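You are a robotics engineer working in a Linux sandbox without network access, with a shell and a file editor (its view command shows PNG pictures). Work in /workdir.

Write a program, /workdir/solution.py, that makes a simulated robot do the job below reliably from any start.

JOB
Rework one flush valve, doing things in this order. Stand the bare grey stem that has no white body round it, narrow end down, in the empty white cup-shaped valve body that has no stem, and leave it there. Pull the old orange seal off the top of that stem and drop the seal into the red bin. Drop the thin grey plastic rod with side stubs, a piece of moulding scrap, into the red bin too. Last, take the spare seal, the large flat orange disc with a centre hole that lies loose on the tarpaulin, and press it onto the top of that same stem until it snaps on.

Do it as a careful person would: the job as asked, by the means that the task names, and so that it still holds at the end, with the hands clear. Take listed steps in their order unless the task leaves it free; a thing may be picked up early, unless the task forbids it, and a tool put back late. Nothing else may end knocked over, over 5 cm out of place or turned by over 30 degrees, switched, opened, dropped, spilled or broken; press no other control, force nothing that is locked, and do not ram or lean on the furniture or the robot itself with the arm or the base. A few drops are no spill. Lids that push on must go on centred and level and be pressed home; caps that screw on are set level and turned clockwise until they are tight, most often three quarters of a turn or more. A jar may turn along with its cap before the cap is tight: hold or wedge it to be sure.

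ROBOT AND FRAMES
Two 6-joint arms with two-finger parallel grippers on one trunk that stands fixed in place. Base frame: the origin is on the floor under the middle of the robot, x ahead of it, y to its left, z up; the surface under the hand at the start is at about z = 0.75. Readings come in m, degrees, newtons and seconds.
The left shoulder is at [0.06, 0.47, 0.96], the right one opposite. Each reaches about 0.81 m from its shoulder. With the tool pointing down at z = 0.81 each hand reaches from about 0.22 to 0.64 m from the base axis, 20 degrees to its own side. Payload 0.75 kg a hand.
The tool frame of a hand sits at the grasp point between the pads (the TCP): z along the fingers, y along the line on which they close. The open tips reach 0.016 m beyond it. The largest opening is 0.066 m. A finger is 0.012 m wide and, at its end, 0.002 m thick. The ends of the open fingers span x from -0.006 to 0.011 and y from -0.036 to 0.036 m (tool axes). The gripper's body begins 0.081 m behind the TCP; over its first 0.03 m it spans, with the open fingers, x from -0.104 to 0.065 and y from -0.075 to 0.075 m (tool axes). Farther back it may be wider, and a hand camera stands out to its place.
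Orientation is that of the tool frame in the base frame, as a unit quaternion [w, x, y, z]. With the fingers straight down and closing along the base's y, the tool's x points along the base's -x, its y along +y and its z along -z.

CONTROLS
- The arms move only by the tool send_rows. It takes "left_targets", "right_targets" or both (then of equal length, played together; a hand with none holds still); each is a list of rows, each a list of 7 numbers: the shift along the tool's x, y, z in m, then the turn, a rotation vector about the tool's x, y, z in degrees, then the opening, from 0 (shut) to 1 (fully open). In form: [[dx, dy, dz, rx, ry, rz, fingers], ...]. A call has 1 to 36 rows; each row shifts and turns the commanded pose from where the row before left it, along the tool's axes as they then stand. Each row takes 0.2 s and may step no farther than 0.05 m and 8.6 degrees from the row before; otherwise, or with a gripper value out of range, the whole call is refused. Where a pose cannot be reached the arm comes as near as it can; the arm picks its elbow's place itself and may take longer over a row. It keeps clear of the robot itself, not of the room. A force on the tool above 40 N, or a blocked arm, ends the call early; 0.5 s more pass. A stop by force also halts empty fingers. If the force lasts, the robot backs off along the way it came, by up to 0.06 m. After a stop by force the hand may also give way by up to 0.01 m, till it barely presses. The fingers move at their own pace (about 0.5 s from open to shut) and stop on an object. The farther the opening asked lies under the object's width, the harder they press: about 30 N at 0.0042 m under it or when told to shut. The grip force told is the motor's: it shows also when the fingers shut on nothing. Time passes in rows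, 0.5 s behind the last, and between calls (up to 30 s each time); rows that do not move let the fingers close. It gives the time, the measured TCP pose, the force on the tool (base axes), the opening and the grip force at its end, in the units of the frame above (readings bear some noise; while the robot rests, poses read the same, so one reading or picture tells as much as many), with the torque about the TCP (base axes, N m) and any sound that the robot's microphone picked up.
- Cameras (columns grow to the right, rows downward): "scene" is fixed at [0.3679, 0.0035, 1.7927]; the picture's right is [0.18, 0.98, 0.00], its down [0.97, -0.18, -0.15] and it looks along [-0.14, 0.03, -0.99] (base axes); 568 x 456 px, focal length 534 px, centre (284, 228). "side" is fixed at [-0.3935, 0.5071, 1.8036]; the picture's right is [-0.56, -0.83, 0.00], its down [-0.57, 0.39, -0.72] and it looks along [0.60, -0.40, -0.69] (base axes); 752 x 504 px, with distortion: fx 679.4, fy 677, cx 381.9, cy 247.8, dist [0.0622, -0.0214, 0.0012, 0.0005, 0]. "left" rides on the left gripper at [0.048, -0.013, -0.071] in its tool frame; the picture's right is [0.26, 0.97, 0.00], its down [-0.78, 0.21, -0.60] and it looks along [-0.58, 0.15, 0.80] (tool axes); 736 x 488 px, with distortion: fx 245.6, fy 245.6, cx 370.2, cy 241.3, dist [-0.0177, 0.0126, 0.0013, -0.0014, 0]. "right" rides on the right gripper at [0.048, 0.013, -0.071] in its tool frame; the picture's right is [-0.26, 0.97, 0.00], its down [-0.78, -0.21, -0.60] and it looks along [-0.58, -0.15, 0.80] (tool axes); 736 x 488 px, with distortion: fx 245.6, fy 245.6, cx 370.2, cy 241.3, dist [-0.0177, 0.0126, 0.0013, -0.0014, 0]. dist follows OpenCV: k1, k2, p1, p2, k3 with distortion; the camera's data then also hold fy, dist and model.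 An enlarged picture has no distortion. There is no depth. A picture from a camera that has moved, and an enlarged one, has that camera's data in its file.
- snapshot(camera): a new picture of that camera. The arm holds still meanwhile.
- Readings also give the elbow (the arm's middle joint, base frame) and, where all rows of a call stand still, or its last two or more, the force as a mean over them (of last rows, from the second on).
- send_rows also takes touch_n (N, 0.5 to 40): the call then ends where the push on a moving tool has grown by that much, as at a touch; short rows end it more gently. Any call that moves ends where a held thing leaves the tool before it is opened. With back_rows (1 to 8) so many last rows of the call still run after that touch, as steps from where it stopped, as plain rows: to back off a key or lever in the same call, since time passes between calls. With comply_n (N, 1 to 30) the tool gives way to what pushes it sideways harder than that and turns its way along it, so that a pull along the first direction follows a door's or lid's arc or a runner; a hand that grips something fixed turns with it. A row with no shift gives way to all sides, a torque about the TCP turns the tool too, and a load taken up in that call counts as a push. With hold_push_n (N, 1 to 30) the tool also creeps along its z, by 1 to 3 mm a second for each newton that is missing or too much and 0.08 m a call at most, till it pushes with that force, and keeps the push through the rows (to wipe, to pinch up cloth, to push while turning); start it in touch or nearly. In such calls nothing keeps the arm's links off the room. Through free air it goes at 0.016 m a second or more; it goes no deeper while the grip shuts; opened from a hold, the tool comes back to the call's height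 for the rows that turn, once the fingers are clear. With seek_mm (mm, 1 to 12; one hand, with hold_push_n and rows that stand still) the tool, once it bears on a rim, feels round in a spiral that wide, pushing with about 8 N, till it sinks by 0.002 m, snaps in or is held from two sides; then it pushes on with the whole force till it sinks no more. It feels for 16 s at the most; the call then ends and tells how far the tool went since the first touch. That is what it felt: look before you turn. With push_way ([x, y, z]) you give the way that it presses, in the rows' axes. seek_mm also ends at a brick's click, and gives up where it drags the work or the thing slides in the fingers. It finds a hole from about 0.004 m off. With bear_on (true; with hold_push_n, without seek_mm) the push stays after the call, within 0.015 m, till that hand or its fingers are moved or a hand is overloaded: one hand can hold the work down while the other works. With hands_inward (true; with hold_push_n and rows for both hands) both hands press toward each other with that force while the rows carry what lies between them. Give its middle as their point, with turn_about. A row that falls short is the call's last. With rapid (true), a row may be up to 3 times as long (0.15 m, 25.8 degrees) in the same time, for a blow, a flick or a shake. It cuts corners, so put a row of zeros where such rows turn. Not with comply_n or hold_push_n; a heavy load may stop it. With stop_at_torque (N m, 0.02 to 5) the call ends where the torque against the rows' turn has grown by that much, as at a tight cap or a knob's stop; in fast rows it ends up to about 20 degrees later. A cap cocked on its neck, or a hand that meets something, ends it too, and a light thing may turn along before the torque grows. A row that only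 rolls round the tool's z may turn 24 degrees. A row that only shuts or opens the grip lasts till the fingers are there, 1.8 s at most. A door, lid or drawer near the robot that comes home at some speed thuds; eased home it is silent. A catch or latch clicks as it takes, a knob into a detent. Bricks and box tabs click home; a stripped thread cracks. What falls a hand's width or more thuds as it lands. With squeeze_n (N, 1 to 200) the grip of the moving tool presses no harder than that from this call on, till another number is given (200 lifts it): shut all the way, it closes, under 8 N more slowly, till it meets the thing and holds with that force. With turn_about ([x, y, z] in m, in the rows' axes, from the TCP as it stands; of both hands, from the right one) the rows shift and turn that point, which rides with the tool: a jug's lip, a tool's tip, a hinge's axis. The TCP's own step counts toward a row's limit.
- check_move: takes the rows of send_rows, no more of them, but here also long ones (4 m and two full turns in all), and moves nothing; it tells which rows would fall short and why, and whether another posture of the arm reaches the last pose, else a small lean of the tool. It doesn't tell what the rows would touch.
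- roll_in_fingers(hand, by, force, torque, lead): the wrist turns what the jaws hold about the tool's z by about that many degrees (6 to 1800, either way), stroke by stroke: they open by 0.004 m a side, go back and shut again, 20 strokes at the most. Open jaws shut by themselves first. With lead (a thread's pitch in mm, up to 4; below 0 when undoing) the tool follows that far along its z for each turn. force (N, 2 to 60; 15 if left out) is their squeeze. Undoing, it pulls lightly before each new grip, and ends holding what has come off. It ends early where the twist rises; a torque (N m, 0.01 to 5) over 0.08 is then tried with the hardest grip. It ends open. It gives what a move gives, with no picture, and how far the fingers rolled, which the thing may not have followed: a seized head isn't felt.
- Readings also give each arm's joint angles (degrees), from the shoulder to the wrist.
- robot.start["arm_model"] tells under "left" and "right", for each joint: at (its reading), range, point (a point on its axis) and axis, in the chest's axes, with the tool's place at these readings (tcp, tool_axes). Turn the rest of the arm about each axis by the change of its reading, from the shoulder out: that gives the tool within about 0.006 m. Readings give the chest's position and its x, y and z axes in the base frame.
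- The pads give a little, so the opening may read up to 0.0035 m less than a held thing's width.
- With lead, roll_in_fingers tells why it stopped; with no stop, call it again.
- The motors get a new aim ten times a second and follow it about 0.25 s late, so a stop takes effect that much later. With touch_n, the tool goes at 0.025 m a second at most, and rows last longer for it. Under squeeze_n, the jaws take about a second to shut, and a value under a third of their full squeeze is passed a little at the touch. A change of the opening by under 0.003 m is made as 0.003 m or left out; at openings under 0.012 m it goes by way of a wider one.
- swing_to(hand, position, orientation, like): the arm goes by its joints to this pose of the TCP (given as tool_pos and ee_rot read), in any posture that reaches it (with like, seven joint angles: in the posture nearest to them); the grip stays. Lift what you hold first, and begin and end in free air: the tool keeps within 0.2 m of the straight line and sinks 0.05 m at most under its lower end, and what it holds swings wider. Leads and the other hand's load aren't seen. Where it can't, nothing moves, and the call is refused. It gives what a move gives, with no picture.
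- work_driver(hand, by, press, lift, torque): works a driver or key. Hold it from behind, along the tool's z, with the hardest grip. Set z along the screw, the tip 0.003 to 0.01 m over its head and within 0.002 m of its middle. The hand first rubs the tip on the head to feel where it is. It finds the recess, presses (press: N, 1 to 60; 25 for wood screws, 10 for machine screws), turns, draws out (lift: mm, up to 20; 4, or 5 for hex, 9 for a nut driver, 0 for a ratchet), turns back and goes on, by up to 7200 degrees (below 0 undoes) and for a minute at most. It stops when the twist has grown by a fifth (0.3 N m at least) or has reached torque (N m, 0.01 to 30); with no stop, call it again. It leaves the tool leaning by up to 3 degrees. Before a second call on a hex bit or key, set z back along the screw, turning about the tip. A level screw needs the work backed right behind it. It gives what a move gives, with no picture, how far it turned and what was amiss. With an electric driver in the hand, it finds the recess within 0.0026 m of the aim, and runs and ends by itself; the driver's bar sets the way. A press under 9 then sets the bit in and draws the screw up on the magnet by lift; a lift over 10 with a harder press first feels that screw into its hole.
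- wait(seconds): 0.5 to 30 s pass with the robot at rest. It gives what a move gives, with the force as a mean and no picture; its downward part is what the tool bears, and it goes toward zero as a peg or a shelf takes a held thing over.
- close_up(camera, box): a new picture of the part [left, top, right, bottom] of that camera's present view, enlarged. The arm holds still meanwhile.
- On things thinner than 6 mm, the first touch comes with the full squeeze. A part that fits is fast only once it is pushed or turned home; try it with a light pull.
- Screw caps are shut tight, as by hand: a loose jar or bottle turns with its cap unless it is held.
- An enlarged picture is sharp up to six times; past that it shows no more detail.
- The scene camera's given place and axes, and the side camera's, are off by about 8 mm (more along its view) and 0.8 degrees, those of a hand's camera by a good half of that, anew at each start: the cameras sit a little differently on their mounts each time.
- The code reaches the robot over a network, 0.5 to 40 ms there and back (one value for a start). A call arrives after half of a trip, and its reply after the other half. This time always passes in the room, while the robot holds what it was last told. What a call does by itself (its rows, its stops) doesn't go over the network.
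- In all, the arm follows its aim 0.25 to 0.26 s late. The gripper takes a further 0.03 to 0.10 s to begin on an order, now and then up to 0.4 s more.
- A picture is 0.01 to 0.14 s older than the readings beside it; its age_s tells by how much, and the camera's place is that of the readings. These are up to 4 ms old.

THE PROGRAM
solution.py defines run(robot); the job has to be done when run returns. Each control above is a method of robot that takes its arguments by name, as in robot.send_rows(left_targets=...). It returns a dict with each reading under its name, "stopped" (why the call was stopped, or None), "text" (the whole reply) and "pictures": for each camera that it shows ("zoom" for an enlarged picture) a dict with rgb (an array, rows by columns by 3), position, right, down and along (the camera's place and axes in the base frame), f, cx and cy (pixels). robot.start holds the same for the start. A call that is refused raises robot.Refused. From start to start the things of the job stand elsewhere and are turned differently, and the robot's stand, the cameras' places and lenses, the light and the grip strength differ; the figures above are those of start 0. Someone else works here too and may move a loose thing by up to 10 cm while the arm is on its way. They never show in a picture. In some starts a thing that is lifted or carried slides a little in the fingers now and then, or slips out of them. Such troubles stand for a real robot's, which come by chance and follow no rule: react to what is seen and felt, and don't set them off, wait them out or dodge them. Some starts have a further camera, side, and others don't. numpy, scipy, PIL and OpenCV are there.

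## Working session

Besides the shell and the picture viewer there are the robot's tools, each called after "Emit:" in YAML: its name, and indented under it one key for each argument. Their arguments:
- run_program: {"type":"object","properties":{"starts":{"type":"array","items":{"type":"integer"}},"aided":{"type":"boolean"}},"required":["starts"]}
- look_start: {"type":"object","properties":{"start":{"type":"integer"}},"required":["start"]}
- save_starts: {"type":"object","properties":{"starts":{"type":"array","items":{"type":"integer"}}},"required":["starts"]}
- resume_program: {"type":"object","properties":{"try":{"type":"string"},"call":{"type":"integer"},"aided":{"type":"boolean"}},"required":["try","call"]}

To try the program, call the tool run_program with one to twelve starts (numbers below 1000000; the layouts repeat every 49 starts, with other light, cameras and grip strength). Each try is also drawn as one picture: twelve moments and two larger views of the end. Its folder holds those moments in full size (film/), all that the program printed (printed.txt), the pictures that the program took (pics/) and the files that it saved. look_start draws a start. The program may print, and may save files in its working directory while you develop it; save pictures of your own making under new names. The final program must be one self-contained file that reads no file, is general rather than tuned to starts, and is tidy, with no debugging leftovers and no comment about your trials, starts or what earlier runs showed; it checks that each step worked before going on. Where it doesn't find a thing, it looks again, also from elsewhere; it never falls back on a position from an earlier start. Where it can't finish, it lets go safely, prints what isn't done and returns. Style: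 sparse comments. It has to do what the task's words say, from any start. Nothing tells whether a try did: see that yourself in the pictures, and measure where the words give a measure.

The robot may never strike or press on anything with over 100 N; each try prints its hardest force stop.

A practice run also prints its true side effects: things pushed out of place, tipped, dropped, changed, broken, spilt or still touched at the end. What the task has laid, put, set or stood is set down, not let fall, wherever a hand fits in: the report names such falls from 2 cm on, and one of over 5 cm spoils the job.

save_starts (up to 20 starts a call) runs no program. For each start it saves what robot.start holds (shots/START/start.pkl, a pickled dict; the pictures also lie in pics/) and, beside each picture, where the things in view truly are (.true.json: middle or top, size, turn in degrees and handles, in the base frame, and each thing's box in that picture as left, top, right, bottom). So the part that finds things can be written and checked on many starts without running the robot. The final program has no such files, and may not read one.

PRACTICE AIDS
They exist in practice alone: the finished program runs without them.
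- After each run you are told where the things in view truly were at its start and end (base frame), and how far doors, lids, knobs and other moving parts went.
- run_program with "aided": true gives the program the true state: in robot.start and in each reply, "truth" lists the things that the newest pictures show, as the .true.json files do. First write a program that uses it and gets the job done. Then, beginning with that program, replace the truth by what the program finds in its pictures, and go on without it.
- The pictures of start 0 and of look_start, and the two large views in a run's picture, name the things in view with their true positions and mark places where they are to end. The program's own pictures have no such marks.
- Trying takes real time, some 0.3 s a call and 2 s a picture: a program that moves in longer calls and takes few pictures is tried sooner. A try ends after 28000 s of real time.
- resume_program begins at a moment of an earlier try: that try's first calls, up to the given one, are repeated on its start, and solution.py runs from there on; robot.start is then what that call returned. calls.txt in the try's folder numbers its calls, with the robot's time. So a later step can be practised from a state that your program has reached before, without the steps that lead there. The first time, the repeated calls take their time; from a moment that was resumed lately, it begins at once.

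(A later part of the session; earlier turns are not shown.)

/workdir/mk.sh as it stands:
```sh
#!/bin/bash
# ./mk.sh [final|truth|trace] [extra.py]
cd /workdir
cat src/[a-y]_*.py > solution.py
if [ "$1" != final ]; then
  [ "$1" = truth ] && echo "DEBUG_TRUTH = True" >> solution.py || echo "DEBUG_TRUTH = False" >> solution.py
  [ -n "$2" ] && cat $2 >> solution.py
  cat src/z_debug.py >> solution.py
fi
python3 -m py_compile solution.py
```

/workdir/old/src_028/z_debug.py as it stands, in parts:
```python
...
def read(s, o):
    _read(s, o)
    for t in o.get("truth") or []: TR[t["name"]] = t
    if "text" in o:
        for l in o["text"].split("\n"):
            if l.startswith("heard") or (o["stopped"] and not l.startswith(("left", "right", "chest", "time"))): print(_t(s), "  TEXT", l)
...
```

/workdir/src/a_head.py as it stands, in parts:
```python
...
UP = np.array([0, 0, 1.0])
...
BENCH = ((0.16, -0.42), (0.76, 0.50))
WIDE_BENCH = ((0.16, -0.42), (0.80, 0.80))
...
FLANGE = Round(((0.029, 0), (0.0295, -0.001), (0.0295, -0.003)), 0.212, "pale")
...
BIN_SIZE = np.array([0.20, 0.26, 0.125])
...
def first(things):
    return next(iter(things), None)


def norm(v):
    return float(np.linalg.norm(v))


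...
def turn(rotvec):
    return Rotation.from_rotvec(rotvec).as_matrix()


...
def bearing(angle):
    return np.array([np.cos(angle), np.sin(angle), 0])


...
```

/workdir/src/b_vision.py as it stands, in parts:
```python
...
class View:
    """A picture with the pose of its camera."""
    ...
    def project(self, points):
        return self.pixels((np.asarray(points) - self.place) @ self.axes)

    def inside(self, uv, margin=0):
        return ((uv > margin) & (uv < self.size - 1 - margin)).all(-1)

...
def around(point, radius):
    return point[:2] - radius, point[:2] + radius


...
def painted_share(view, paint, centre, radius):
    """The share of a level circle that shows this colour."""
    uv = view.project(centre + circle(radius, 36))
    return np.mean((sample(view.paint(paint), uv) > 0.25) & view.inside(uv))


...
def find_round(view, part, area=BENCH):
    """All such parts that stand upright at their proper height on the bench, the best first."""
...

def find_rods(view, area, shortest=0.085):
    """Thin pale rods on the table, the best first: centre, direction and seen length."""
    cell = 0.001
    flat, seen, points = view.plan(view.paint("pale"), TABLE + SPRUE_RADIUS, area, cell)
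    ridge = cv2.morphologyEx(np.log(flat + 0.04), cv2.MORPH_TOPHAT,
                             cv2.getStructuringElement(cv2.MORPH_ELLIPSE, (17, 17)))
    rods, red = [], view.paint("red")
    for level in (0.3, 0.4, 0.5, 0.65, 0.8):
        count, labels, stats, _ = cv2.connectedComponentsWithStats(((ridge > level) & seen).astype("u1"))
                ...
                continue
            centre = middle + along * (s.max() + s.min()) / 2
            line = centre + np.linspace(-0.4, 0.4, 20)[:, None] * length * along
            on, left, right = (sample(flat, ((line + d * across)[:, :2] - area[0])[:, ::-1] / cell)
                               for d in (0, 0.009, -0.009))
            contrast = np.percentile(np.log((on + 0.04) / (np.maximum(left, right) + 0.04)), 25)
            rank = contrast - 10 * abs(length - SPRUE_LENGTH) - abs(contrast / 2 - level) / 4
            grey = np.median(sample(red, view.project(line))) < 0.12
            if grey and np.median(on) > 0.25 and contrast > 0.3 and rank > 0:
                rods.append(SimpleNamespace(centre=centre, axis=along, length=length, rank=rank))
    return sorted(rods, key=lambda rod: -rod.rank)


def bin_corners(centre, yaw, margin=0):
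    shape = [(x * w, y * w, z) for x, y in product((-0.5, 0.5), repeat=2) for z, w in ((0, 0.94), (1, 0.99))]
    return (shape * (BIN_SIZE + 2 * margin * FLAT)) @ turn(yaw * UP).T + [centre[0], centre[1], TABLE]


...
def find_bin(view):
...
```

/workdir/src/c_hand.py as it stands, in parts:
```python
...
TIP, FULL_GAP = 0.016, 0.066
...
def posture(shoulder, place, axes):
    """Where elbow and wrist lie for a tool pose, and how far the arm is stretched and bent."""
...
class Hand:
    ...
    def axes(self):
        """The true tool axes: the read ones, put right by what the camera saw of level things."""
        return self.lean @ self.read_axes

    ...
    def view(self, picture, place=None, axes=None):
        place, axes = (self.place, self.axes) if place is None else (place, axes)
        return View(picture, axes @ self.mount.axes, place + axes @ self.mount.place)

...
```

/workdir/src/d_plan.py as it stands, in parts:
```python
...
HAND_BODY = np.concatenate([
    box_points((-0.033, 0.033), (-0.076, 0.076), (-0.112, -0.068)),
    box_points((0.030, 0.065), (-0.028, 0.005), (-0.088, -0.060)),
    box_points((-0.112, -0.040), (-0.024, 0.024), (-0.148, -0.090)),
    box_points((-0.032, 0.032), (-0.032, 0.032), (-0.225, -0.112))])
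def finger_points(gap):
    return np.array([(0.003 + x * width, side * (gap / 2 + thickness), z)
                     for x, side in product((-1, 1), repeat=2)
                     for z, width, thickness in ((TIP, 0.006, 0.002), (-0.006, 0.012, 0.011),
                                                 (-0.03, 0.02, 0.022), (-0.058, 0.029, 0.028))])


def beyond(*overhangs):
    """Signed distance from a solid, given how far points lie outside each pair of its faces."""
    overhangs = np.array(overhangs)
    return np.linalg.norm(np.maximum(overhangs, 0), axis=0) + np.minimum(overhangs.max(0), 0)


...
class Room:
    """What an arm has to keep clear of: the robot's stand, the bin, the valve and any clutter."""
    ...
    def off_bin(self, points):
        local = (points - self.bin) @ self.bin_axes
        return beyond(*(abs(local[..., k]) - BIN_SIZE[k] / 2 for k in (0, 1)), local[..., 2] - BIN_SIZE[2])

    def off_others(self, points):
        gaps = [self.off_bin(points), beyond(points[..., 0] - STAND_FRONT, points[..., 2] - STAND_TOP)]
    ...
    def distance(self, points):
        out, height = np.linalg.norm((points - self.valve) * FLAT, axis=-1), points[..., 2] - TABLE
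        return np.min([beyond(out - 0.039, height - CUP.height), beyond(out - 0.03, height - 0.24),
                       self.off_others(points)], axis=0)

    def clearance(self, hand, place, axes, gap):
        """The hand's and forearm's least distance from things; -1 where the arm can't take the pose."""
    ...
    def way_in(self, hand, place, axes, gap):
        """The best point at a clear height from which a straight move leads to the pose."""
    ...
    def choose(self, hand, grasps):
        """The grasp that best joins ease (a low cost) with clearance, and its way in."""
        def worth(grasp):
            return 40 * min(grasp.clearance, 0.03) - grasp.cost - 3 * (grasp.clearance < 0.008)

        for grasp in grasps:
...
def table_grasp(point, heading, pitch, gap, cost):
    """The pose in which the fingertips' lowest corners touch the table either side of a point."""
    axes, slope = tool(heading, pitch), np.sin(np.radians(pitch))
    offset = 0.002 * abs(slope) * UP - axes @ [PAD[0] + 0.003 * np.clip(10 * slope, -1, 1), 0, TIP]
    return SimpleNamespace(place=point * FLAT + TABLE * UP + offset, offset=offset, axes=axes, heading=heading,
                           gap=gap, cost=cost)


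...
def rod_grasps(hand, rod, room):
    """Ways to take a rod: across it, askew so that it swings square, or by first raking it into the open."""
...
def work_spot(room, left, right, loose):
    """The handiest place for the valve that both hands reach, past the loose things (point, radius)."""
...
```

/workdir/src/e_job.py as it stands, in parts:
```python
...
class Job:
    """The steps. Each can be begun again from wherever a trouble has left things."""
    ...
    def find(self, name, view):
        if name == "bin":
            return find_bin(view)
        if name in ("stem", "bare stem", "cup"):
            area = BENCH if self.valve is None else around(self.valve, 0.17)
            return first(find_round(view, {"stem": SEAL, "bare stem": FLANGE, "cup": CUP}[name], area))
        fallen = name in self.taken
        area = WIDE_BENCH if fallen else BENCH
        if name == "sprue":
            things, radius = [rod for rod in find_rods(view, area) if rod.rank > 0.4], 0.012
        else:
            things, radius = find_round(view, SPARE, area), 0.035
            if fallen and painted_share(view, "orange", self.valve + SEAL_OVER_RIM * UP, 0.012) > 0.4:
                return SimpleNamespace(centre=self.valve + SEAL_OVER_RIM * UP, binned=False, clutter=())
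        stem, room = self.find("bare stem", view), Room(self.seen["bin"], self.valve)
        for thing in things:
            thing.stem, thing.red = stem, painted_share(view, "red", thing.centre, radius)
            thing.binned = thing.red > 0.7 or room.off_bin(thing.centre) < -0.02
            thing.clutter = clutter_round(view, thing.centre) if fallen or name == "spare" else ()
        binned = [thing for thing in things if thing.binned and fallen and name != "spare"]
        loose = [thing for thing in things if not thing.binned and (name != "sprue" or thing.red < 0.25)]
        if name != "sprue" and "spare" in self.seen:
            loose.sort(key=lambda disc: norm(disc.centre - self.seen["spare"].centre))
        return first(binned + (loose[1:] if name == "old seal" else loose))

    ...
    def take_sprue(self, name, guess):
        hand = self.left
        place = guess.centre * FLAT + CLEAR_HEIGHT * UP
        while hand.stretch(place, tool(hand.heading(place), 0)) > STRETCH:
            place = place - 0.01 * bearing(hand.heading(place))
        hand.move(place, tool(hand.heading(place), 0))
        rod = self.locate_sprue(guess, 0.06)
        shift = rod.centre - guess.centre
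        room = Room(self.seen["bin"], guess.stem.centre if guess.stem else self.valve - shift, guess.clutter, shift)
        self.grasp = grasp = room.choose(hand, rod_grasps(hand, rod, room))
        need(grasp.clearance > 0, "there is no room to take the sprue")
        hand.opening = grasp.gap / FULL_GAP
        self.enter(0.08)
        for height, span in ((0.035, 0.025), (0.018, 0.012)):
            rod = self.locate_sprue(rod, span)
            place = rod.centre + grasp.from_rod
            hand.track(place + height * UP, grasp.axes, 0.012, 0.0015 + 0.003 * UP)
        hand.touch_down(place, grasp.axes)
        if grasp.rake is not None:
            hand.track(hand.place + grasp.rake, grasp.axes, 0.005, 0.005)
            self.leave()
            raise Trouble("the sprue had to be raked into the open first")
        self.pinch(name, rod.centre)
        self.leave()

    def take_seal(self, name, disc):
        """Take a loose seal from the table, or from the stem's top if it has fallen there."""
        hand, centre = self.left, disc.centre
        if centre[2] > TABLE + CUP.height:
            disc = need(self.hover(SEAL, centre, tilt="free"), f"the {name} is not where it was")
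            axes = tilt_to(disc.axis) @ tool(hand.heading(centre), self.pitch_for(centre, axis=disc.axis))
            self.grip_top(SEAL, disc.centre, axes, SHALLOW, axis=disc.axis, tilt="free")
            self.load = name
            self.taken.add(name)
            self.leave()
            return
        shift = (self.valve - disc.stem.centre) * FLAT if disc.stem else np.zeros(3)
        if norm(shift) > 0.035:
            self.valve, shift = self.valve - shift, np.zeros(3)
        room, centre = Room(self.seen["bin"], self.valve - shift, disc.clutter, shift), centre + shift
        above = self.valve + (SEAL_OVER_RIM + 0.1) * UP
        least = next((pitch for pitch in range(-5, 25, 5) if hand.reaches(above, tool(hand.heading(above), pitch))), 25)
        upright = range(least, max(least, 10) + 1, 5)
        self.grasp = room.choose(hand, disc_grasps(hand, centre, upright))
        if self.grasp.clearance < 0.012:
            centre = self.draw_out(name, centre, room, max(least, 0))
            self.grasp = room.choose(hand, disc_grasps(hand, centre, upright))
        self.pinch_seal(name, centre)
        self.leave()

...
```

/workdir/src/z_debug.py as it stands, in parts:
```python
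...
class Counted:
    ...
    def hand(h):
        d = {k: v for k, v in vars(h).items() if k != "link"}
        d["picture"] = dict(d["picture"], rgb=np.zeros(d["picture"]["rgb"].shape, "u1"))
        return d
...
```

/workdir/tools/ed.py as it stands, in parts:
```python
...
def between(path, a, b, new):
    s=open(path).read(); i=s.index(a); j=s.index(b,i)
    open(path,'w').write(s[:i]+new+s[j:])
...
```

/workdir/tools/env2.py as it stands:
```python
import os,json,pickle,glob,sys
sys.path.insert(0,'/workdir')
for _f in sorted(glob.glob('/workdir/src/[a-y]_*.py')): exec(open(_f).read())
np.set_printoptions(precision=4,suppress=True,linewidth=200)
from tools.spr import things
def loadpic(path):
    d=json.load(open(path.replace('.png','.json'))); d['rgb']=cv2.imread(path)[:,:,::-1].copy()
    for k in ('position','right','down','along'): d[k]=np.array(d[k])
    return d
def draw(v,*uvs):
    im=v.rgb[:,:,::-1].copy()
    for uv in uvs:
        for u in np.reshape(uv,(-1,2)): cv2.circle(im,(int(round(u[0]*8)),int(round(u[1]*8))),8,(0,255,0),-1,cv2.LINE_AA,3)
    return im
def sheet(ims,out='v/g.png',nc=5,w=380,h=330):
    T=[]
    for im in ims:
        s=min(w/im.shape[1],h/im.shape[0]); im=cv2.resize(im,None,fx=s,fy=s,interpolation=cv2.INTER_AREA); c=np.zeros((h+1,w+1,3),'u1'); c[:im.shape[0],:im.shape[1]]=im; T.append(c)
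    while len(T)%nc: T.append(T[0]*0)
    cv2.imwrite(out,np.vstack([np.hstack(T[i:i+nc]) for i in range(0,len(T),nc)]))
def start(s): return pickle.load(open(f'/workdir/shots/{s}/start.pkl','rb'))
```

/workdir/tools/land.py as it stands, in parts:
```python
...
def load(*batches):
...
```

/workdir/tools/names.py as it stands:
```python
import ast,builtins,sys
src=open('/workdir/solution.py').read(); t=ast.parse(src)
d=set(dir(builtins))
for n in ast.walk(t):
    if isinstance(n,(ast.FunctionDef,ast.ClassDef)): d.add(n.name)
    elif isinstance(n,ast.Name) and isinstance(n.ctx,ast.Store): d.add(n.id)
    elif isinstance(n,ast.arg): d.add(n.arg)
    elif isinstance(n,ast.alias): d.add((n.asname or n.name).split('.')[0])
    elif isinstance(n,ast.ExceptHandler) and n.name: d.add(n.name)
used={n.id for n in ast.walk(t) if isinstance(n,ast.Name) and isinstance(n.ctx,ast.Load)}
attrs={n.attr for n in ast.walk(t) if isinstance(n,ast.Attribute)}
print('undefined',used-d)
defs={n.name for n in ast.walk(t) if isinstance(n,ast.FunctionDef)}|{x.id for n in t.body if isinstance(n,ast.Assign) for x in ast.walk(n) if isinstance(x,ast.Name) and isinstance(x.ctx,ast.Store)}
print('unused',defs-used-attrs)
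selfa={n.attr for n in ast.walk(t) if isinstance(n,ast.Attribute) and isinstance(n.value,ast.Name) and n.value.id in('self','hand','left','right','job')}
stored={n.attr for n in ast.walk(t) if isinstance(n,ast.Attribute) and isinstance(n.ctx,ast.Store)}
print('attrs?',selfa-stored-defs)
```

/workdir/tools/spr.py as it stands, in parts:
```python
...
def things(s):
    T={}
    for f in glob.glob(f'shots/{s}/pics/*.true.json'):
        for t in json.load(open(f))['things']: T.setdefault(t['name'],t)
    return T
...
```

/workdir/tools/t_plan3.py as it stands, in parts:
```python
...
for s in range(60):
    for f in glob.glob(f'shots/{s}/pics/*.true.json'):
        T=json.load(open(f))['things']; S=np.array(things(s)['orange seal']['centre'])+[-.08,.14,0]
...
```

```bash
cd /workdir && cat tools/t_plan6.py | head -50; echo ------; cat tools/t_spr.py | head -40; grep -h "Trouble\|Done\|Not done" runs/042_start1077/printed.txt runs/043_start1126/printed.txt; grep -h "grasp\|choose" runs/042_start1077/trace.txt runs/043_start1126/trace.txt | cut -c1-200 | head
```

```text
from tools.env2 import *
import time
class Rb: pass
def mk(s):
    r=Rb(); r.start=start(s); return Job(r)
pit=lambda g: degrees_between(g.axes[:,2],-UP)*np.sign(g.axes[:,2]@bearing(g.heading))
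def plan(h,room,c,tag):
    t=time.time()
    g=room.choose(h,disc_grasps(h,c,(-5,0,5)))
    if g.clearance>=0.012: print(tag,f'direct {g.clearance*1e3:.0f}'); return
    g=room.choose(h,disc_grasps(h,c,range(-45,51,5)))
    if g.clearance<0.012 and norm((c-room.valve)*FLAT)<0.13:
        sh=out_of_the_way(room,h,c); r=copy(room); r.valve=room.valve+sh
        print(tag,'slide',np.round(sh[:2]*1e3),f'{time.time()-t:.1f}s',end=' -> '); return plan(h,r,c,'')
    sh=into_the_open(room,h,g,c,-5)
    g2=room.choose(h,disc_grasps(h,c+sh,(-5,0,5)))
    print(tag,f'pitch {pit(g):.0f} swivel {np.degrees(g.heading-h.heading(c)):.0f} clear {g.clearance*1e3:.0f} shift {np.round(sh[:2]*1e3)} then {g2.clearance*1e3:.0f} {time.time()-t:.1f}s')
for s in (23,):
    T=things(s); j=mk(s); h=j.left
    c=np.r_[T['spare seal']['centre'][:2],TABLE+.002]
    b=SimpleNamespace(centre=np.r_[T['reject bin']['centre'][:2],TABLE],yaw=0.)
    v=np.r_[T['take-apart flush valve']['centre'][:2],TABLE+.118]
    room=Room(b,v); plan(h,room,c,s)
    for d in (0.057,0.075,0.1):
        for a in range(0,360,45): plan(h,room,v*FLAT+(TABLE+.002)*UP+d*bearing(np.radians(a)),(d,a))
------
exec(open('/workdir/tools/env2.py').read())
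from multiprocessing import Pool
import time
def one(s):
    d=start(s); T=things(s); out=[]
    for cam in ('scene','side','left','right'):
        v=View(d['pictures'][cam]); f=find_sprue(v,BENCH); b=find_bin(v); P=np.array(T['plastic sprue']['centre']); B=np.array(T['reject bin']['centre'])
        out.append((s,cam,'sprue',None if f is None else (norm(f.centre-P),f.rank,f.length,abs(np.degrees(np.arcsin(np.cross(f.axis,bearing(np.radians(T['plastic sprue']['yaw'])))[2]))))))
        rel=norm(((b.centre-B)-(f.centre-P))[:2]) if b and f and norm(f.centre-P)<.07 else 0
        out.append((s,cam,'bin',None if b is None else (norm((b.centre-B)[:2]),b.fit,rel,abs((np.degrees(b.yaw)+180)%360-180))))
    return out
if __name__=='__main__':
    t=time.time(); R=sum(Pool(os.cpu_count()).map(one,range(60)),[]); print(time.time()-t,os.cpu_count())
    for cam in ('scene','side','left','right'):
        for n in ('sprue','bin'):
            r=[x for x in R if x[1]==cam and x[2]==n]; good=np.array([x[3] for x in r if x[3] and x[3][0]<.07])
            print(cam,n,'good',len(good),*((good.min(0),np.median(good,0),good.max(0)) if len(good) else ()),'none',[x[0] for x in r if not x[3]] if cam=='scene' else '','wrong',[(x[0],round(x[3][1],2),round(x[3][2],3)) for x in r if x[3] and x[3][0]>=.07])
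Trouble: the sprue is not where it was.
Trouble: the sprue is not where it was.
Trouble: the sprue is not where it was.
Trouble: the sprue is not where it was.
Trouble: the sprue is not where it was.
Trouble: the sprue has moved.
Done.
Done.
Done.
Done.
 216.4 L grasp clear 0.013 cost 1.25 gap 0.050 z [ 0.1597 -0.425  -0.891 ] y [0.9361 0.3518 0.    ] entry [  0.    0.  272.1]
 250.3 L grasp clear 0.013 cost 1.25 gap 0.050 z [ 0.1586 -0.4254 -0.891 ] y [0.937  0.3493 0.    ] entry [  0.    0.  272.1]
 283.8 L grasp clear 0.013 cost 1.25 gap 0.050 z [ 0.172  -0.4202 -0.891 ] y [0.9255 0.3788 0.    ] entry [  0.    0.  272.1]
 317.8 L grasp clear 0.011 cost 1.94 gap 0.066 z [ 0.0675 -0.449  -0.891 ] y [0.9889 0.1486 0.    ] entry [  0.    0.  272.1]
 355.4 L grasp clear 0.012 cost 1.94 gap 0.066 z [ 0.0679 -0.4489 -0.891 ] y [0.9887 0.1497 0.    ] entry [-25.   43.3 272.1]
 398.6 L grasp clear 0.018 cost 0.83 gap 0.037 z [ 0.2762 -0.3603 -0.891 ] y [0.7937 0.6083 0.    ] entry [  0.    0.  272.1]
 437.7 L grasp clear 0.011 cost 0.70 gap 0.037 z [ 0.2633 -0.3698 -0.891 ] y [0.8146 0.5801 0.    ] entry [  0.    0.  272.1]
 496.6 L grasp clear 0.029 cost 0.20 gap 0.066 z [-0.0844 -0.0218 -0.9962] y [-0.2498  0.9683  0.    ] entry [-25.   43.3 273.9]
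 221.7 L grasp clear 0.013 cost 2.38 gap 0.050 z [ 0.1582 -0.4255 -0.891 ] y [0.9373 0.3485 0.    ] entry [  0.    0.  272.1]
 281.5 L grasp clear 0.030 cost 0.15 gap 0.066 z [-0.0872  0.0005 -0.9962] y [0.0059 1.     0.    ] entry [  0.   50.  273.9]
```

```bash
cd /workdir && cat > /tmp/rep.py <<'E'
exec(open('tools/env2.py').read())
class Rb: pass
def mk(s):
    r=Rb(); r.start=start(s); return Job(r)
j=mk(48); h=j.left
def show(tag,rod,room):
    gs=rod_grasps(h,rod,room)
    if not gs: print(tag,'no options'); return
    g=room.choose(h,gs)
    print(tag,len(gs),'clear %.3f cost %.2f gap %.3f'%(g.clearance,g.cost,g.gap),'rake',g.rake,'z',g.axes[:,2])
E
python3 - <<'E'
exec(open('/tmp/rep.py').read())
rod=SimpleNamespace(centre=np.array([.371,.004,.753]),axis=bearing(np.radians(164)))
b=SimpleNamespace(centre=np.array([.32,-.17,.75]),yaw=0.)
val=np.array([.352,.225,.868])
show('true',rod,Room(b,val))
v=View(loadpic('runs/080_start1273/pics/305_left.png'))
print('stem in hand view',[(s.centre,s.fit) for s in find_round(v,FLANGE,around(val,.17))])
rod=find_rods(View(loadpic('runs/080_start1273/pics/307_zoom.png')),around(rod.centre,.12),.04)[0]
print(rod)
b2=SimpleNamespace(centre=np.array([.3308,-.1672,.75]),yaw=-0.02)
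for sh in ([0.009,-0.019,0],[0,0,0],[0,0.01,0],[0,0.02,0],[0,0.03,0],[0,0.04,0]):
    show(sh,rod,Room(b2,val,(),np.array(sh)))
E
sed -n 272,280p runs/080_start1273/calls.txt; grep -n "def locate\|def choose\|rod_grasps\|take_sprue" src/z_debug.py
```

```text
true 508 clear 0.011 cost 2.38 gap 0.050 rake None z [ 0.1847 -0.4147 -0.891 ]
stem in hand view [(array([0.3603, 0.2406, 0.962 ]), np.float64(0.675))]
namespace(centre=array([0.3852, 0.0165, 0.753 ]), axis=array([ 0.9437, -0.3308,  0.    ]), length=np.float64(0.10122958586696186), rank=np.float64(0.8803346567269764))
[0.009, -0.019, 0] 693 clear 0.026 cost 1.01 gap 0.031 rake None z [ 0.3512 -0.2877 -0.891 ]
[0, 0, 0] 613 clear 0.011 cost 1.26 gap 0.031 rake None z [ 0.3512 -0.2877 -0.891 ]
[0, 0.01, 0] 508 clear 0.013 cost 2.38 gap 0.050 rake None z [ 0.1603 -0.4247 -0.891 ]
[0, 0.02, 0] 432 clear -0.003 cost 1.33 gap 0.045 rake [ 0.0198  0.0566 -0.    ] z [-0.1022 -0.2916 -0.9511]
[0, 0.03, 0] 310 clear -0.007 cost 1.33 gap 0.045 rake [ 0.0198  0.0566 -0.    ] z [-0.1022 -0.2916 -0.9511]
[0, 0.04, 0] 223 clear -0.041 cost 0.00 gap 0.026 rake None z [ 0.  0. -1.]
272 238.2 s snapshot
273 238.9 s snapshot
274 241.2 s send_rows
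275 241.2 s snapshot
276 243.6 s send_rows
277 243.6 s close_up
278 245.3 s send_rows
279 247.8 s send_rows
280 247.8 s snapshot
```

```bash
cd /workdir && cat > tools/t_gate.py <<'E'
exec(open('/workdir/tools/env2.py').read())
from multiprocessing import Pool
src=open('src/b_vision.py').read()
a=src.index('def find_rods'); b=src.index('def bin_corners')
s=src[a:b].replace("np.median(on) > 0.25 and ","").replace("rank=rank))","rank=rank,on=np.median(on),contrast=contrast))")
exec(s)
L={k:np.array(things(k)['plastic sprue']['centre']) for k in range(49) if 'plastic sprue' in things(k)}
def one(job):
    path,layout=job
    try: v=View(loadpic(path))
    except Exception as e: return []
    out=[]
    for r in find_rods(v,BENCH):
        if all(norm(r.centre-o[2])>0.02 for o in out):
            out.append((path,norm(r.centre-L[layout]),r.centre,r.on,r.contrast,r.rank,r.length,painted_share(v,'red',r.centre,0.012)))
    return out or [(path,None)]
if __name__=='__main__':
    jobs=[(f'shots/{s}/pics/'+os.path.basename(f),s%49) for s in range(60) for f in glob.glob(f'shots/{s}/pics/*.png') if s%49 in L and 'right' not in f]
    for d in sorted(glob.glob('runs/0[5-8]*_start*')):
        s=int(d.split('start')[1])
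        fs=sorted(glob.glob(d+'/pics/*_scene.png'))[:40]; fs.sort(key=lambda f:int(os.path.basename(f).split('_')[0]))
        sd=sorted(glob.glob(d+'/pics/*_side.png'))
        if s%49 in L and len(fs)>7: jobs+=[(fs[5],s%49)]+[(f,s%49) for f in sd[:1]]
    R=sum(Pool(os.cpu_count()).map(one,jobs),[])
    pickle.dump(R,open('/tmp/gate.pkl','wb')); print(len(jobs),len(R))
E
time python3 tools/t_gate.py; python3 - <<'E'
import pickle,numpy as np
R=pickle.load(open('/tmp/gate.pkl','rb'))
good=[r for r in R if r[1] is not None and r[1]<0.06]; bad=[r for r in R if r[1] is not None and r[1]>=0.06 and r[7]<0.25]
print('good',len(good),'bad',len(bad),'none',sum(r[1] is None for r in R))
print('dim good'); 
for r in sorted(good,key=lambda r:r[3])[:14]: print('  ',r[0][-34:],'on %.2f con %.2f rank %.2f'%r[3:6])
print('weak good'); 
for r in sorted(good,key=lambda r:r[5])[:8]: print('  ',r[0][-34:],'on %.2f con %.2f rank %.2f'%r[3:6])
print('bad')
for r in sorted(bad,key=lambda r:-r[5])[:30]: print('  ',r[0][-34:],np.round(r[2][:2],2),'d %.2f'%r[1],'on %.2f con %.2f rank %.2f len %.3f'%r[3:7])
E
```

```text
409 416
good 359 bad 3 none 50
dim good
   s/080_start1273/pics/109_scene.png on 0.22 con 0.68 rank 0.63
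   ns/080_start1273/pics/000_side.png on 0.28 con 0.90 rank 0.85
   ns/064_start1210/pics/000_side.png on 0.38 con 0.98 rank 0.96
   ns/073_start1232/pics/000_side.png on 0.38 con 0.64 rank 0.61
   shots/54/pics/000_left.png on 0.38 con 1.17 rank 1.13
   shots/48/pics/000_scene.png on 0.38 con 0.69 rank 0.65
   ns/078_start1250/pics/000_side.png on 0.42 con 0.85 rank 0.82
   ns/074_start1234/pics/000_side.png on 0.43 con 0.84 rank 0.81
   ns/076_start1234/pics/000_side.png on 0.43 con 0.84 rank 0.81
   shots/48/pics/000_left.png on 0.44 con 1.03 rank 0.99
   ns/072_start1223/pics/000_side.png on 0.44 con 0.73 rank 0.72
   ns/079_start1266/pics/000_side.png on 0.45 con 0.92 rank 0.89
   ns/064_start1190/pics/000_side.png on 0.45 con 0.84 rank 0.80
   ns/080_start1282/pics/000_side.png on 0.45 con 0.76 rank 0.74
weak good
   shots/30/pics/000_side.png on 0.51 con 0.52 rank 0.42
   ns/072_start1219/pics/000_side.png on 0.49 con 0.59 rank 0.52
   ns/079_start1261/pics/000_side.png on 0.67 con 0.61 rank 0.55
   ns/072_start1218/pics/000_side.png on 0.70 con 0.70 rank 0.56
   ns/073_start1218/pics/000_side.png on 0.70 con 0.70 rank 0.56
   ns/074_start1218/pics/000_side.png on 0.70 con 0.70 rank 0.56
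   ns/076_start1218/pics/000_side.png on 0.70 con 0.70 rank 0.56
   shots/2/pics/000_left.png on 0.72 con 0.67 rank 0.56
bad
   ns/080_start1278/pics/000_side.png [0.71 0.28] d 0.41 on 0.16 con 0.36 rank 0.30 len 0.096
   shots/36/pics/000_scene.png [0.23 0.39] d 0.29 on 0.27 con 0.32 rank 0.25 len 0.096
   ns/064_start1187/pics/000_side.png [0.38 0.03] d 0.08 on 0.30 con 0.31 rank 0.18 len 0.090
real	0m58.783s
user	1m39.892s
sys	0m5.533s
```

```bash
cd /workdir && python3 - <<'E'
from tools.ed import *
sub(V,"""            if grey and np.median(on) > 0.25 and contrast > 0.3 and rank > 0:
""","""            if grey and np.median(on) > 0.11 and contrast > (0.3 if np.median(on) > 0.25 else 0.5) and rank > 0:
""")
import pickle
R=pickle.load(open('/tmp/gate.pkl','rb'))
print([r[0][-36:] for r in R if r[1] is None and 'runs' in r[0] and 'scene' in r[0]])
E
cat > tools/t_gate2.py <<'E'
exec(open('/workdir/tools/env2.py').read())
from multiprocessing import Pool
L={k:np.array(things(k)['plastic sprue']['centre']) for k in range(49) if 'plastic sprue' in things(k)}
Bn={k:np.array(things(k)['reject bin']['centre']) for k in range(49)}
def one(job):
    path,layout=job
    v=View(loadpic(path)); out=[]
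    b=find_bin(v)
    for r in find_rods(v,WIDE_BENCH):
        if r.rank>0.4 and all(norm(r.centre-o[2])>0.02 for o in out):
            rel=None if not b else (np.round(((r.centre-b.centre)-(L[layout]-Bn[layout]))[:2]*1e3),round(b.fit,2),round(np.degrees(b.yaw)))
            out.append((path,norm(r.centre-L[layout]),r.centre,r.rank,painted_share(v,'red',r.centre,0.012),rel))
    return out
if __name__=='__main__':
    jobs=[]
    for d in sorted(glob.glob('runs/0[4-8]*_start*')):
        s=int(d.split('start')[1]); fs=[f for f in glob.glob(d+'/pics/*_left.png') if '000_' not in f]
        jobs+=[(f,s%49) for f in sorted(fs)[:(22 if s==1273 else 6)] if s%49 in L]
    jobs+=[(f'shots/{s}/pics/000_{c}.png',s%49) for s in range(49) for c in('left',) if s in L]
    R=sum(Pool(os.cpu_count()).map(one,jobs),[]); print(len(jobs))
    for r in R:
        if r[4]<0.25: print(r[0][-33:],'d %.2f'%r[1],np.round(r[2][:2],2),'rank %.2f'%r[3],r[5])
E
time python3 tools/t_gate2.py | cut -c1-130 | tail -70
```

```text
['uns/051_start1134/pics/305_scene.png', 'uns/058_start1128/pics/499_scene.png', 'uns/064_start1192/pics/279_scene.png']
s/058_start1128/pics/449_left.png d 0.70 [ 0.68 -0.37] rank 1.20 (array([ 431., -543.]), np.float64(0.61), 179)
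s/058_start1128/pics/469_left.png d 0.70 [ 0.68 -0.37] rank 1.33 (array([ 433., -546.]), np.float64(0.75), -1)
s/064_start1199/pics/761_left.png d 0.32 [ 0.21 -0.28] rank 0.41 None
s/073_start1231/pics/248_left.png d 0.03 [0.34 0.05] rank 0.89 (array([-3., 10.]), np.float64(0.57), -2)
s/073_start1231/pics/250_left.png d 0.03 [0.33 0.06] rank 0.95 (array([-16.,  16.]), np.float64(0.74), 3)
s/077_start1245/pics/604_left.png d 0.42 [ 0.19 -0.35] rank 0.81 None
s/080_start1273/pics/305_left.png d 0.03 [0.38 0.04] rank 0.84 (array([ 3., -5.]), np.float64(0.6), 0)
s/080_start1273/pics/314_left.png d 0.03 [0.38 0.04] rank 0.87 (array([ 2., -4.]), np.float64(0.62), 0)
s/080_start1273/pics/316_left.png d 0.03 [0.39 0.02] rank 0.79 (array([10., -4.]), np.float64(0.76), -2)
s/080_start1273/pics/329_left.png d 0.03 [0.38 0.03] rank 0.83 (array([ 3., -4.]), np.float64(0.57), 0)
s/080_start1273/pics/331_left.png d 0.02 [0.39 0.02] rank 0.73 (array([12., -4.]), np.float64(0.75), -2)
s/080_start1273/pics/339_left.png d 0.03 [0.37 0.03] rank 0.88 None
s/080_start1273/pics/341_left.png d 0.03 [0.38 0.03] rank 0.85 None
s/080_start1273/pics/343_left.png d 0.02 [0.39 0.02] rank 0.78 (array([12., -3.]), np.float64(0.76), 178)
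s/080_start1273/pics/355_left.png d 0.02 [0.39 0.02] rank 0.73 (array([12., -3.]), np.float64(0.76), 178)
s/080_start1273/pics/357_left.png d 0.03 [0.39 0.02] rank 0.83 (array([11., -4.]), np.float64(0.76), 178)
s/080_start1273/pics/369_left.png d 0.03 [0.38 0.03] rank 0.84 (array([ 3., -4.]), np.float64(0.54), 0)
shots/2/pics/000_left.png d 0.69 [0.72 0.73] rank 1.01 None
shots/2/pics/000_left.png d 0.02 [0.3  0.21] rank 0.56 None
shots/4/pics/000_left.png d 0.06 [0.36 0.19] rank 0.80 None
shots/5/pics/000_left.png d 0.02 [0.31 0.02] rank 1.18 None
shots/6/pics/000_left.png d 0.02 [0.34 0.06] rank 0.93 None
shots/8/pics/000_left.png d 0.02 [0.36 0.02] rank 0.95 None
shots/10/pics/000_left.png d 0.02 [0.34 0.2 ] rank 0.67 None
shots/11/pics/000_left.png d 0.01 [0.37 0.11] rank 0.90 None
shots/12/pics/000_left.png d 0.03 [0.24 0.01] rank 0.60 None
shots/14/pics/000_left.png d 0.02 [0.27 0.18] rank 0.71 None
shots/15/pics/000_left.png d 0.02 [0.31 0.12] rank 0.80 None
shots/15/pics/000_left.png d 0.68 [0.65 0.73] rank 0.72 None
shots/16/pics/000_left.png d 0.01 [0.4  0.13] rank 0.81 None
shots/17/pics/000_left.png d 0.01 [0.31 0.  ] rank 0.81 None
shots/18/pics/000_left.png d 0.01 [0.26 0.06] rank 0.80 None
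shots/19/pics/000_left.png d 0.71 [0.54 0.71] rank 0.93 None
shots/19/pics/000_left.png d 0.03 [0.38 0.04] rank 0.86 None
shots/20/pics/000_left.png d 0.02 [0.39 0.01] rank 0.92 None
shots/20/pics/000_left.png d 0.66 [0.65 0.62] rank 0.89 None
shots/21/pics/000_left.png d 0.03 [0.31 0.1 ] rank 0.85 None
shots/22/pics/000_left.png d 0.02 [0.37 0.17] rank 0.93 None
shots/24/pics/000_left.png d 0.61 [0.59 0.69] rank 1.15 None
shots/24/pics/000_left.png d 0.02 [0.4  0.13] rank 0.90 None
shots/25/pics/000_left.png d 0.03 [0.24 0.04] rank 0.68 None
shots/26/pics/000_left.png d 0.00 [0.32 0.13] rank 0.82 None
shots/27/pics/000_left.png d 0.05 [0.34 0.06] rank 0.72 None
shots/28/pics/000_left.png d 0.02 [0.29 0.08] rank 0.76 None
shots/29/pics/000_left.png d 0.02 [0.32 0.06] rank 0.74 None
shots/30/pics/000_left.png d 0.70 [0.68 0.7 ] rank 1.32 None
shots/30/pics/000_left.png d 0.01 [0.29 0.13] rank 0.77 None
shots/31/pics/000_left.png d 0.60 [0.59 0.65] rank 1.37 None
shots/31/pics/000_left.png d 0.01 [0.32 0.12] rank 0.72 None
shots/32/pics/000_left.png d 0.01 [0.35 0.03] rank 0.78 None
shots/33/pics/000_left.png d 0.01 [0.34 0.1 ] rank 0.83 None
shots/34/pics/000_left.png d 0.56 [0.52 0.61] rank 0.66 None
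shots/36/pics/000_left.png d 0.00 [0.36 0.14] rank 0.69 None
shots/37/pics/000_left.png d 0.73 [0.74 0.65] rank 1.59 None
shots/37/pics/000_left.png d 0.02 [0.32 0.08] rank 0.71 None
shots/38/pics/000_left.png d 0.01 [0.32 0.09] rank 0.85 None
shots/40/pics/000_left.png d 0.01 [0.31 0.04] rank 0.75 None
shots/41/pics/000_left.png d 0.01 [0.3  0.03] rank 0.91 None
shots/42/pics/000_left.png d 0.70 [0.67 0.75] rank 0.78 None
shots/42/pics/000_left.png d 0.01 [0.34 0.14] rank 0.64 None
shots/43/pics/000_left.png d 0.68 [0.64 0.63] rank 1.35 None
shots/43/pics/000_left.png d 0.04 [0.25 0.03] rank 0.78 None
shots/44/pics/000_left.png d 0.02 [0.34 0.06] rank 0.88 None
shots/45/pics/000_left.png d 0.02 [0.29 0.06] rank 0.91 None
shots/46/pics/000_left.png d 0.03 [0.31 0.09] rank 0.84 None
shots/46/pics/000_left.png d 0.49 [0.5  0.57] rank 0.56 None
shots/47/pics/000_left.png d 0.70 [0.66 0.65] rank 0.67 None
shots/47/pics/000_left.png d 0.02 [0.33 0.07] rank 0.60 None
shots/48/pics/000_left.png d 0.03 [0.36 0.03] rank 0.99 None
shots/48/pics/000_left.png d 0.69 [0.61 0.65] rank 0.72 None
real	0m35.382s
user	0m58.229s
sys	0m3.763s
```

```bash
cd /workdir && python3 - <<'E'
from tools.ed import *
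sub(J,"""        stem, room = self.find("bare stem", view), Room(self.seen["bin"], self.valve)
        for thing in things:
            thing.stem, thing.red = stem, painted_share(view, "red", thing.centre, radius)
            thing.binned = thing.red > 0.7 or room.off_bin(thing.centre) < -0.02
""","""        # Stem and bin are taken from the same view, so that they share its errors with the thing.
        stem, reject_bin = self.find("bare stem", view), find_bin(view)
        if not reject_bin or norm(reject_bin.centre - self.seen["bin"].centre) > 0.05:
            reject_bin = self.seen["bin"]
        for thing in things:
            thing.stem, thing.bin, thing.red = stem, reject_bin, painted_share(view, "red", thing.centre, radius)
            thing.binned = thing.red > 0.7 or Room(reject_bin, self.valve).off_bin(thing.centre) < -0.02
""")
sub(J,"""room = Room(self.seen["bin"], guess.stem.centre if""","""room = Room(guess.bin, guess.stem.centre if""")
sub(J,"""room, centre = Room(self.seen["bin"], self.valve - shift, disc.clutter, shift)""","""room, centre = Room(disc.bin, self.valve - shift, disc.clutter, shift)""")
E
cat > tools/t_near.py <<'E'
exec(open('/tmp/rep.py').read())
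from multiprocessing import Pool
def one(a):
    (bx,by),dx,d,ang=a
    b=SimpleNamespace(centre=np.array([bx,by,.75]),yaw=0.); val=np.array([bx+.03,by+.39,.868])
    ax=bearing(np.radians(ang)); c=np.array([bx+dx,by+.13+d+abs(ax[1])*.05,.753])
    rod=SimpleNamespace(centre=c,axis=ax); room=Room(b,val)
    gs=rod_grasps(h,rod,room)
    if not gs: return ' --'
    g=room.choose(h,gs); return '%3.0f'%(g.clearance*1e3)+('r' if g.rake is not None else ' ')
if __name__=='__main__':
    angs=(0,15,45,90,135,165)
    for bn in ((.32,-.17),(.42,-.17),(.37,-.22)):
        for dx in (-.06,0,.06):
            jobs=[(bn,dx,d,a) for d in (0.01,0.02,0.03) for a in angs]
            R=Pool(os.cpu_count()).map(one,jobs)
            print(bn,'%5.2f'%dx,' | '.join(' '.join(R[i:i+6]) for i in (0,6,12)),flush=True)
E
time python3 tools/t_near.py
```

```text
(0.32, -0.17) -0.06 -14  -32   12   14   -3  -13  | -14  -12   20   11   15  -12  | -11    9   22   14    9   10 
(0.32, -0.17)  0.00 -41  -41   12   24    8  -41  |  -2r -33   12   18   14  -33  |   5r   9   22   24   21    9 
(0.32, -0.17)  0.06 -47  -41   13   18    8  -43  |  -2r -26   13   18   14  -33  |  -2r   9   17   25   21    9 
(0.42, -0.17) -0.06  -9  -10   22   28    9    9  |  -6   -1   20   32   17   14  |  12r  13r  27   28   21   22 
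(0.42, -0.17)  0.00  -9r   1r -18   24   18    1r |  -2r   9r  12   27   18  -33  |   5r  19r  22   18   28    9 
(0.42, -0.17)  0.06  -9r  -4r   0r  11   18  -39  | -56    1r  11   13   28  -33  | -46   -3r   9   11   28    9 
(0.37, -0.22) -0.06  -9    2r  12   31   14   -6  |  -6  -10   21   32   17   -3  |  12r   9   21   31   21   10 
(0.37, -0.22)  0.00  -9r   1r   0r  24   18  -41  |   1r   8r   9   21   28  -33  |   5r  13r  21   23   28    9 
(0.37, -0.22)  0.06 -1000   -9r   0r  11   18  -38  | -38    1r   9   10   28  -34  | -34  -32    8   11   28    9 
real	0m26.486s
user	0m47.968s
sys	0m0.303s
```

```bash
cd /workdir && python3 - <<'E'
from tools.ed import *
sub(P,"""        local = (points - self.bin) @ self.bin_axes
        return beyond(*(abs(local[..., k]) - BIN_SIZE[k] / 2 for k in (0, 1)), local[..., 2] - BIN_SIZE[2])
""","""        local = (points - self.bin) @ self.bin_axes
        taper = np.interp(local[..., 2], (0, 0.7 * BIN_SIZE[2]), (0.945, 1))
        return beyond(*(abs(local[..., k]) - taper * BIN_SIZE[k] / 2 for k in (0, 1)), local[..., 2] - BIN_SIZE[2])
""")
sub(P,"""            return 40 * min(grasp.clearance, 0.03) - grasp.cost - 3 * (grasp.clearance < 0.008)
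""","""            tight = (grasp.clearance < 0.008) + 2 * (grasp.clearance <= 0)
            return 40 * min(grasp.clearance, 0.03) - grasp.cost - 3 * tight
""")
E
python3 tools/t_near.py
```

```text
(0.32, -0.17) -0.06 -14  -12   12   14   13    3r | -14    7   20   11   15    3r |   8   11   22   14    9   10 
(0.32, -0.17)  0.00 -41  -41   12   24   13  -41  |   2r   6   12   18   14  -33  |   5r   9   22   24   21    9 
(0.32, -0.17)  0.06 -47  -41   13   18    8  -43  |  -2r   1r  13   18   14  -33  |  -2r   9   17   25   21    9 
(0.42, -0.17) -0.06  -7    2r  22   28    9    9  |   2r  11   20   32   17   14  |  16r  13r  27   28   21   22 
(0.42, -0.17)  0.00  -5r   1r  12   24   18    1r |   2r  13r  12   27   18  -33  |   5r  21r  22   18   28    9 
(0.42, -0.17)  0.06  -5r  -4r  13   11   18  -39  | -41    1r  11   13   28  -33  | -45    5    9   11   28    9 
(0.37, -0.22) -0.06  -7    2r  12   31   14    8r |   2r  11   21   32   17    1  |  16r  11   21   31   21   11 
(0.37, -0.22)  0.00  -5r   1r  13   24   18  -41  |   2r   8   17   21   28  -33  |   5r  13r  21   23   28    9 
(0.37, -0.22)  0.06 -47   -9r  13   11   18  -37  | -41    1r   9   10   28  -34  | -33    2    8   11   28    9 
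```

```bash
cd /workdir && python3 - <<'E'
exec(open('/tmp/rep.py').read())
def case(bx,by,dx,d,ang):
    b=SimpleNamespace(centre=np.array([bx,by,.75]),yaw=0.); val=np.array([bx+.03,by+.39,.868])
    ax=bearing(np.radians(ang)); c=np.array([bx+dx,by+.13+d+abs(ax[1])*.05,.753]); room=Room(b,val)
    print((bx,by,dx,d,ang),c)
    hd=np.arctan2(ax[1],ax[0]); hd=min((hd+np.pi/2,hd-np.pi/2),key=lambda a:np.sin(a))
    line=c+np.linspace(-.05,.05,11)[:,None]*ax
    for pitch in (9,18,27,36,45):
        g=table_grasp(c+0.011*bearing(hd),hd,pitch,.045,0); rake=-.06*bearing(hd)
        arm=posture(h.shoulder,g.place,g.axes); view=h.view(h.picture,g.place+.08*UP,g.axes)
        body=HAND_BODY@g.axes.T+g.place; fg=finger_points(.045)@g.axes.T+g.place; fa=np.linspace(arm.wrist,arm.elbow,12)
        print('  p',pitch,'str %.3f bend %.0f tw %.0f'%(arm.stretch,arm.bend,arm.twist),'body %.0f fing %.0f arm %.0f'%(room.distance(body).min()*1e3,room.distance(fg).min()*1e3,room.distance(fa).min()*1e3-33),
          'end %.0f'%(room.clearance(h,g.place+rake,g.axes,.045)*1e3),'view %.2f'%view.inside(view.project(line)).mean(),'way %.0f'%(room.way_in(h,g.place+.03*UP,g.axes,.045)[0]*1e3))
case(.32,-.17,0,.02,165); case(.32,-.17,.06,.02,0); case(.42,-.17,.06,.03,0); case(.37,-.22,0,.02,165)
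E
```

```text
(0.32, -0.17, 0, 0.02, 165) [ 0.32   -0.0071  0.753 ]
  p 9 str 0.531 bend 55 tw 8 body -22 fing -9 arm 69 end -2 view 1.00 way -10
  p 18 str 0.508 bend 46 tw 19 body -8 fing 2 arm 61 end 13 view 1.00 way -2
  p 27 str 0.487 bend 39 tw 34 body 3 fing 14 arm 39 end -4 view 1.00 way 6
  p 36 str 0.470 bend 36 tw 54 body 17 fing 16 arm 15 end -30 view 0.91 way 13
  p 45 str 0.457 bend 38 tw 73 body 19 fing 16 arm -6 end -1000 view 0.55 way -3
(0.32, -0.17, 0.06, 0.02, 0) [ 0.38  -0.02   0.753]
  p 9 str 0.571 bend 63 tw 6 body -16 fing -10 arm 49 end -5 view 1.00 way -11
  p 18 str 0.544 bend 50 tw 14 body -2 fing 2 arm 41 end 13 view 1.00 way -2
  p 27 str 0.519 bend 38 tw 27 body 2 fing 8 arm 25 end -7 view 1.00 way 5
  p 36 str 0.497 bend 31 tw 47 body 15 fing 8 arm 6 end -32 view 0.91 way 6
  p 45 str 0.479 bend 30 tw 74 body 25 fing 9 arm -13 end -1000 view 0.55 way -5
(0.42, -0.17, 0.06, 0.03, 0) [ 0.48  -0.01   0.753]
  p 9 str 0.625 bend 84 tw 6 body -10 fing -0 arm 58 end -1000 view 1.00 way -1000
  p 18 str 0.601 bend 70 tw 13 body -2 fing 12 arm 42 end 9 view 1.00 way -1000
  p 27 str 0.579 bend 54 tw 24 body 5 fing 18 arm 24 end -13 view 1.00 way 15
  p 36 str 0.560 bend 45 tw 38 body 18 fing 18 arm 7 end -32 view 0.91 way 8
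  p 45 str 0.544 bend 41 tw 56 body 22 fing 19 arm -9 end -53 view 0.55 way -9
(0.37, -0.22, 0, 0.02, 165) [ 0.37   -0.0571  0.753 ]
  p 9 str 0.600 bend 76 tw 7 body -22 fing -9 arm 69 end -2 view 1.00 way -1000
  p 18 str 0.577 bend 61 tw 15 body -8 fing 2 arm 52 end 13 view 1.00 way -2
  p 27 str 0.557 bend 51 tw 27 body 3 fing 14 arm 33 end -8 view 1.00 way 6
  p 36 str 0.540 bend 45 tw 42 body 17 fing 16 arm 13 end -28 view 0.91 way 13
  p 45 str 0.527 bend 43 tw 59 body 19 fing 16 arm -5 end -51 view 0.55 way -5
```

```bash
cd /workdir && python3 - <<'E'
from tools.ed import *
between(P,"def rod_grasps(","def work_spot(",'''def rod_grasps(hand, rod, room):
    """Ways to take a rod: across it, askew so that it swings square, or by first raking it into the open."""
    options, line = [], rod.centre + np.linspace(-0.05, 0.05, 11)[:, None] * rod.axis
    for along, flip, skew, pitch in product((0, -0.02, 0.02, -0.034, 0.034), (0, np.pi),
                                            (0, -20, 20, -35, 35, -50, 50, -90, 90), range(-45, 46, 9)):
        spin, point = np.radians(skew), rod.centre + along * rod.axis
        heading = np.arctan2(rod.axis[1], rod.axis[0]) + flip + spin
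        cost = (pitch / 50) ** 2 + (along / 0.055) ** 2
        if abs(skew) < 90:
            gap = min(FULL_GAP, (0.026 + 0.008 * abs(np.sin(spin))) / np.cos(spin))
            grasp = table_grasp(point, heading, pitch, gap, cost + (skew / 55) ** 2 + abs(skew * pitch) / 1200)
            grasp.rake = None
            free = not skew or room.distance(point + (line - point) @ turn(spin * UP).T).min() > 0.008
        else:
            grasp = table_grasp(point + 0.011 * bearing(heading), heading, pitch, 0.045, cost + 1.2)
            grasp.rake = first(rake for rake in np.outer((-0.06, -0.045, -0.03), bearing(heading))
                               if room.distance(line + rake).min() > room.distance(line).min() + 0.02
                               and room.clearance(hand, grasp.place + rake, grasp.axes, grasp.gap) > 0.008)
            free = abs(along) < 0.03 and grasp.rake is not None
        grasp.from_rod = grasp.place - rod.centre
        view = hand.view(hand.picture, grasp.place + 0.08 * UP, grasp.axes)
        if free and view.inside(view.project(line)).mean() > 0.6:
            options.append(grasp)
    return options


''')
E
grep -n "def work_spot" src/d_plan.py; python3 tools/t_near.py
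```

```text
166:def work_spot(room, left, right, loose):
(0.32, -0.17) -0.06 -14  -12   12   14   13    3r | -14    7   20   11   10r   3r |   8   11   22   14    9   10 
(0.32, -0.17)  0.00 -41    1r  12   24   13    1r |   2r   8r  12   18   14    8r |  16r   9   22   24   21   13r
(0.32, -0.17)  0.06  -5r   1r  13   18    8   -7r |   2r   3r  13   18   14   -2r |   5r  13r  17   25   21    9 
(0.42, -0.17) -0.06  -7    2r  22   28    9    9  |   2r  11   20   32   17   14  |  16r  13r  27   28   21   22 
(0.42, -0.17)  0.00  -5r   8r  12   24   18    8r |   2r  18r  12   27   18   18r |  16r  25r  22   18   28   13r
(0.42, -0.17)  0.06  -5r   3r  13   11   18  -39  |   2r  13r  11   13   28  -33  |   5r  13r  20r  11   28    9 
(0.37, -0.22) -0.06  -7    2r  12   31   14    8r |   2r  11   21   32   17   18r |  16r  13r  21   31   21   11 
(0.37, -0.22)  0.00  -5r   8r  13   24   18    1r |   2r   8   17   21   28    8r |  16r  13r  21   23   28   13r
(0.37, -0.22)  0.06 -47   -4r  13   11   18  -37  |   2r   3r  10r  10   28  -34  | -33   18r  20r  11   28    9 
```

```bash
cd /workdir && ./mk.sh trace && python3 tools/names.py; awk 'length>120' solution.py | wc -l
```

```text
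undefined {'RESUME'}
unused {'__getattr__'}
attrs? set()
10
```

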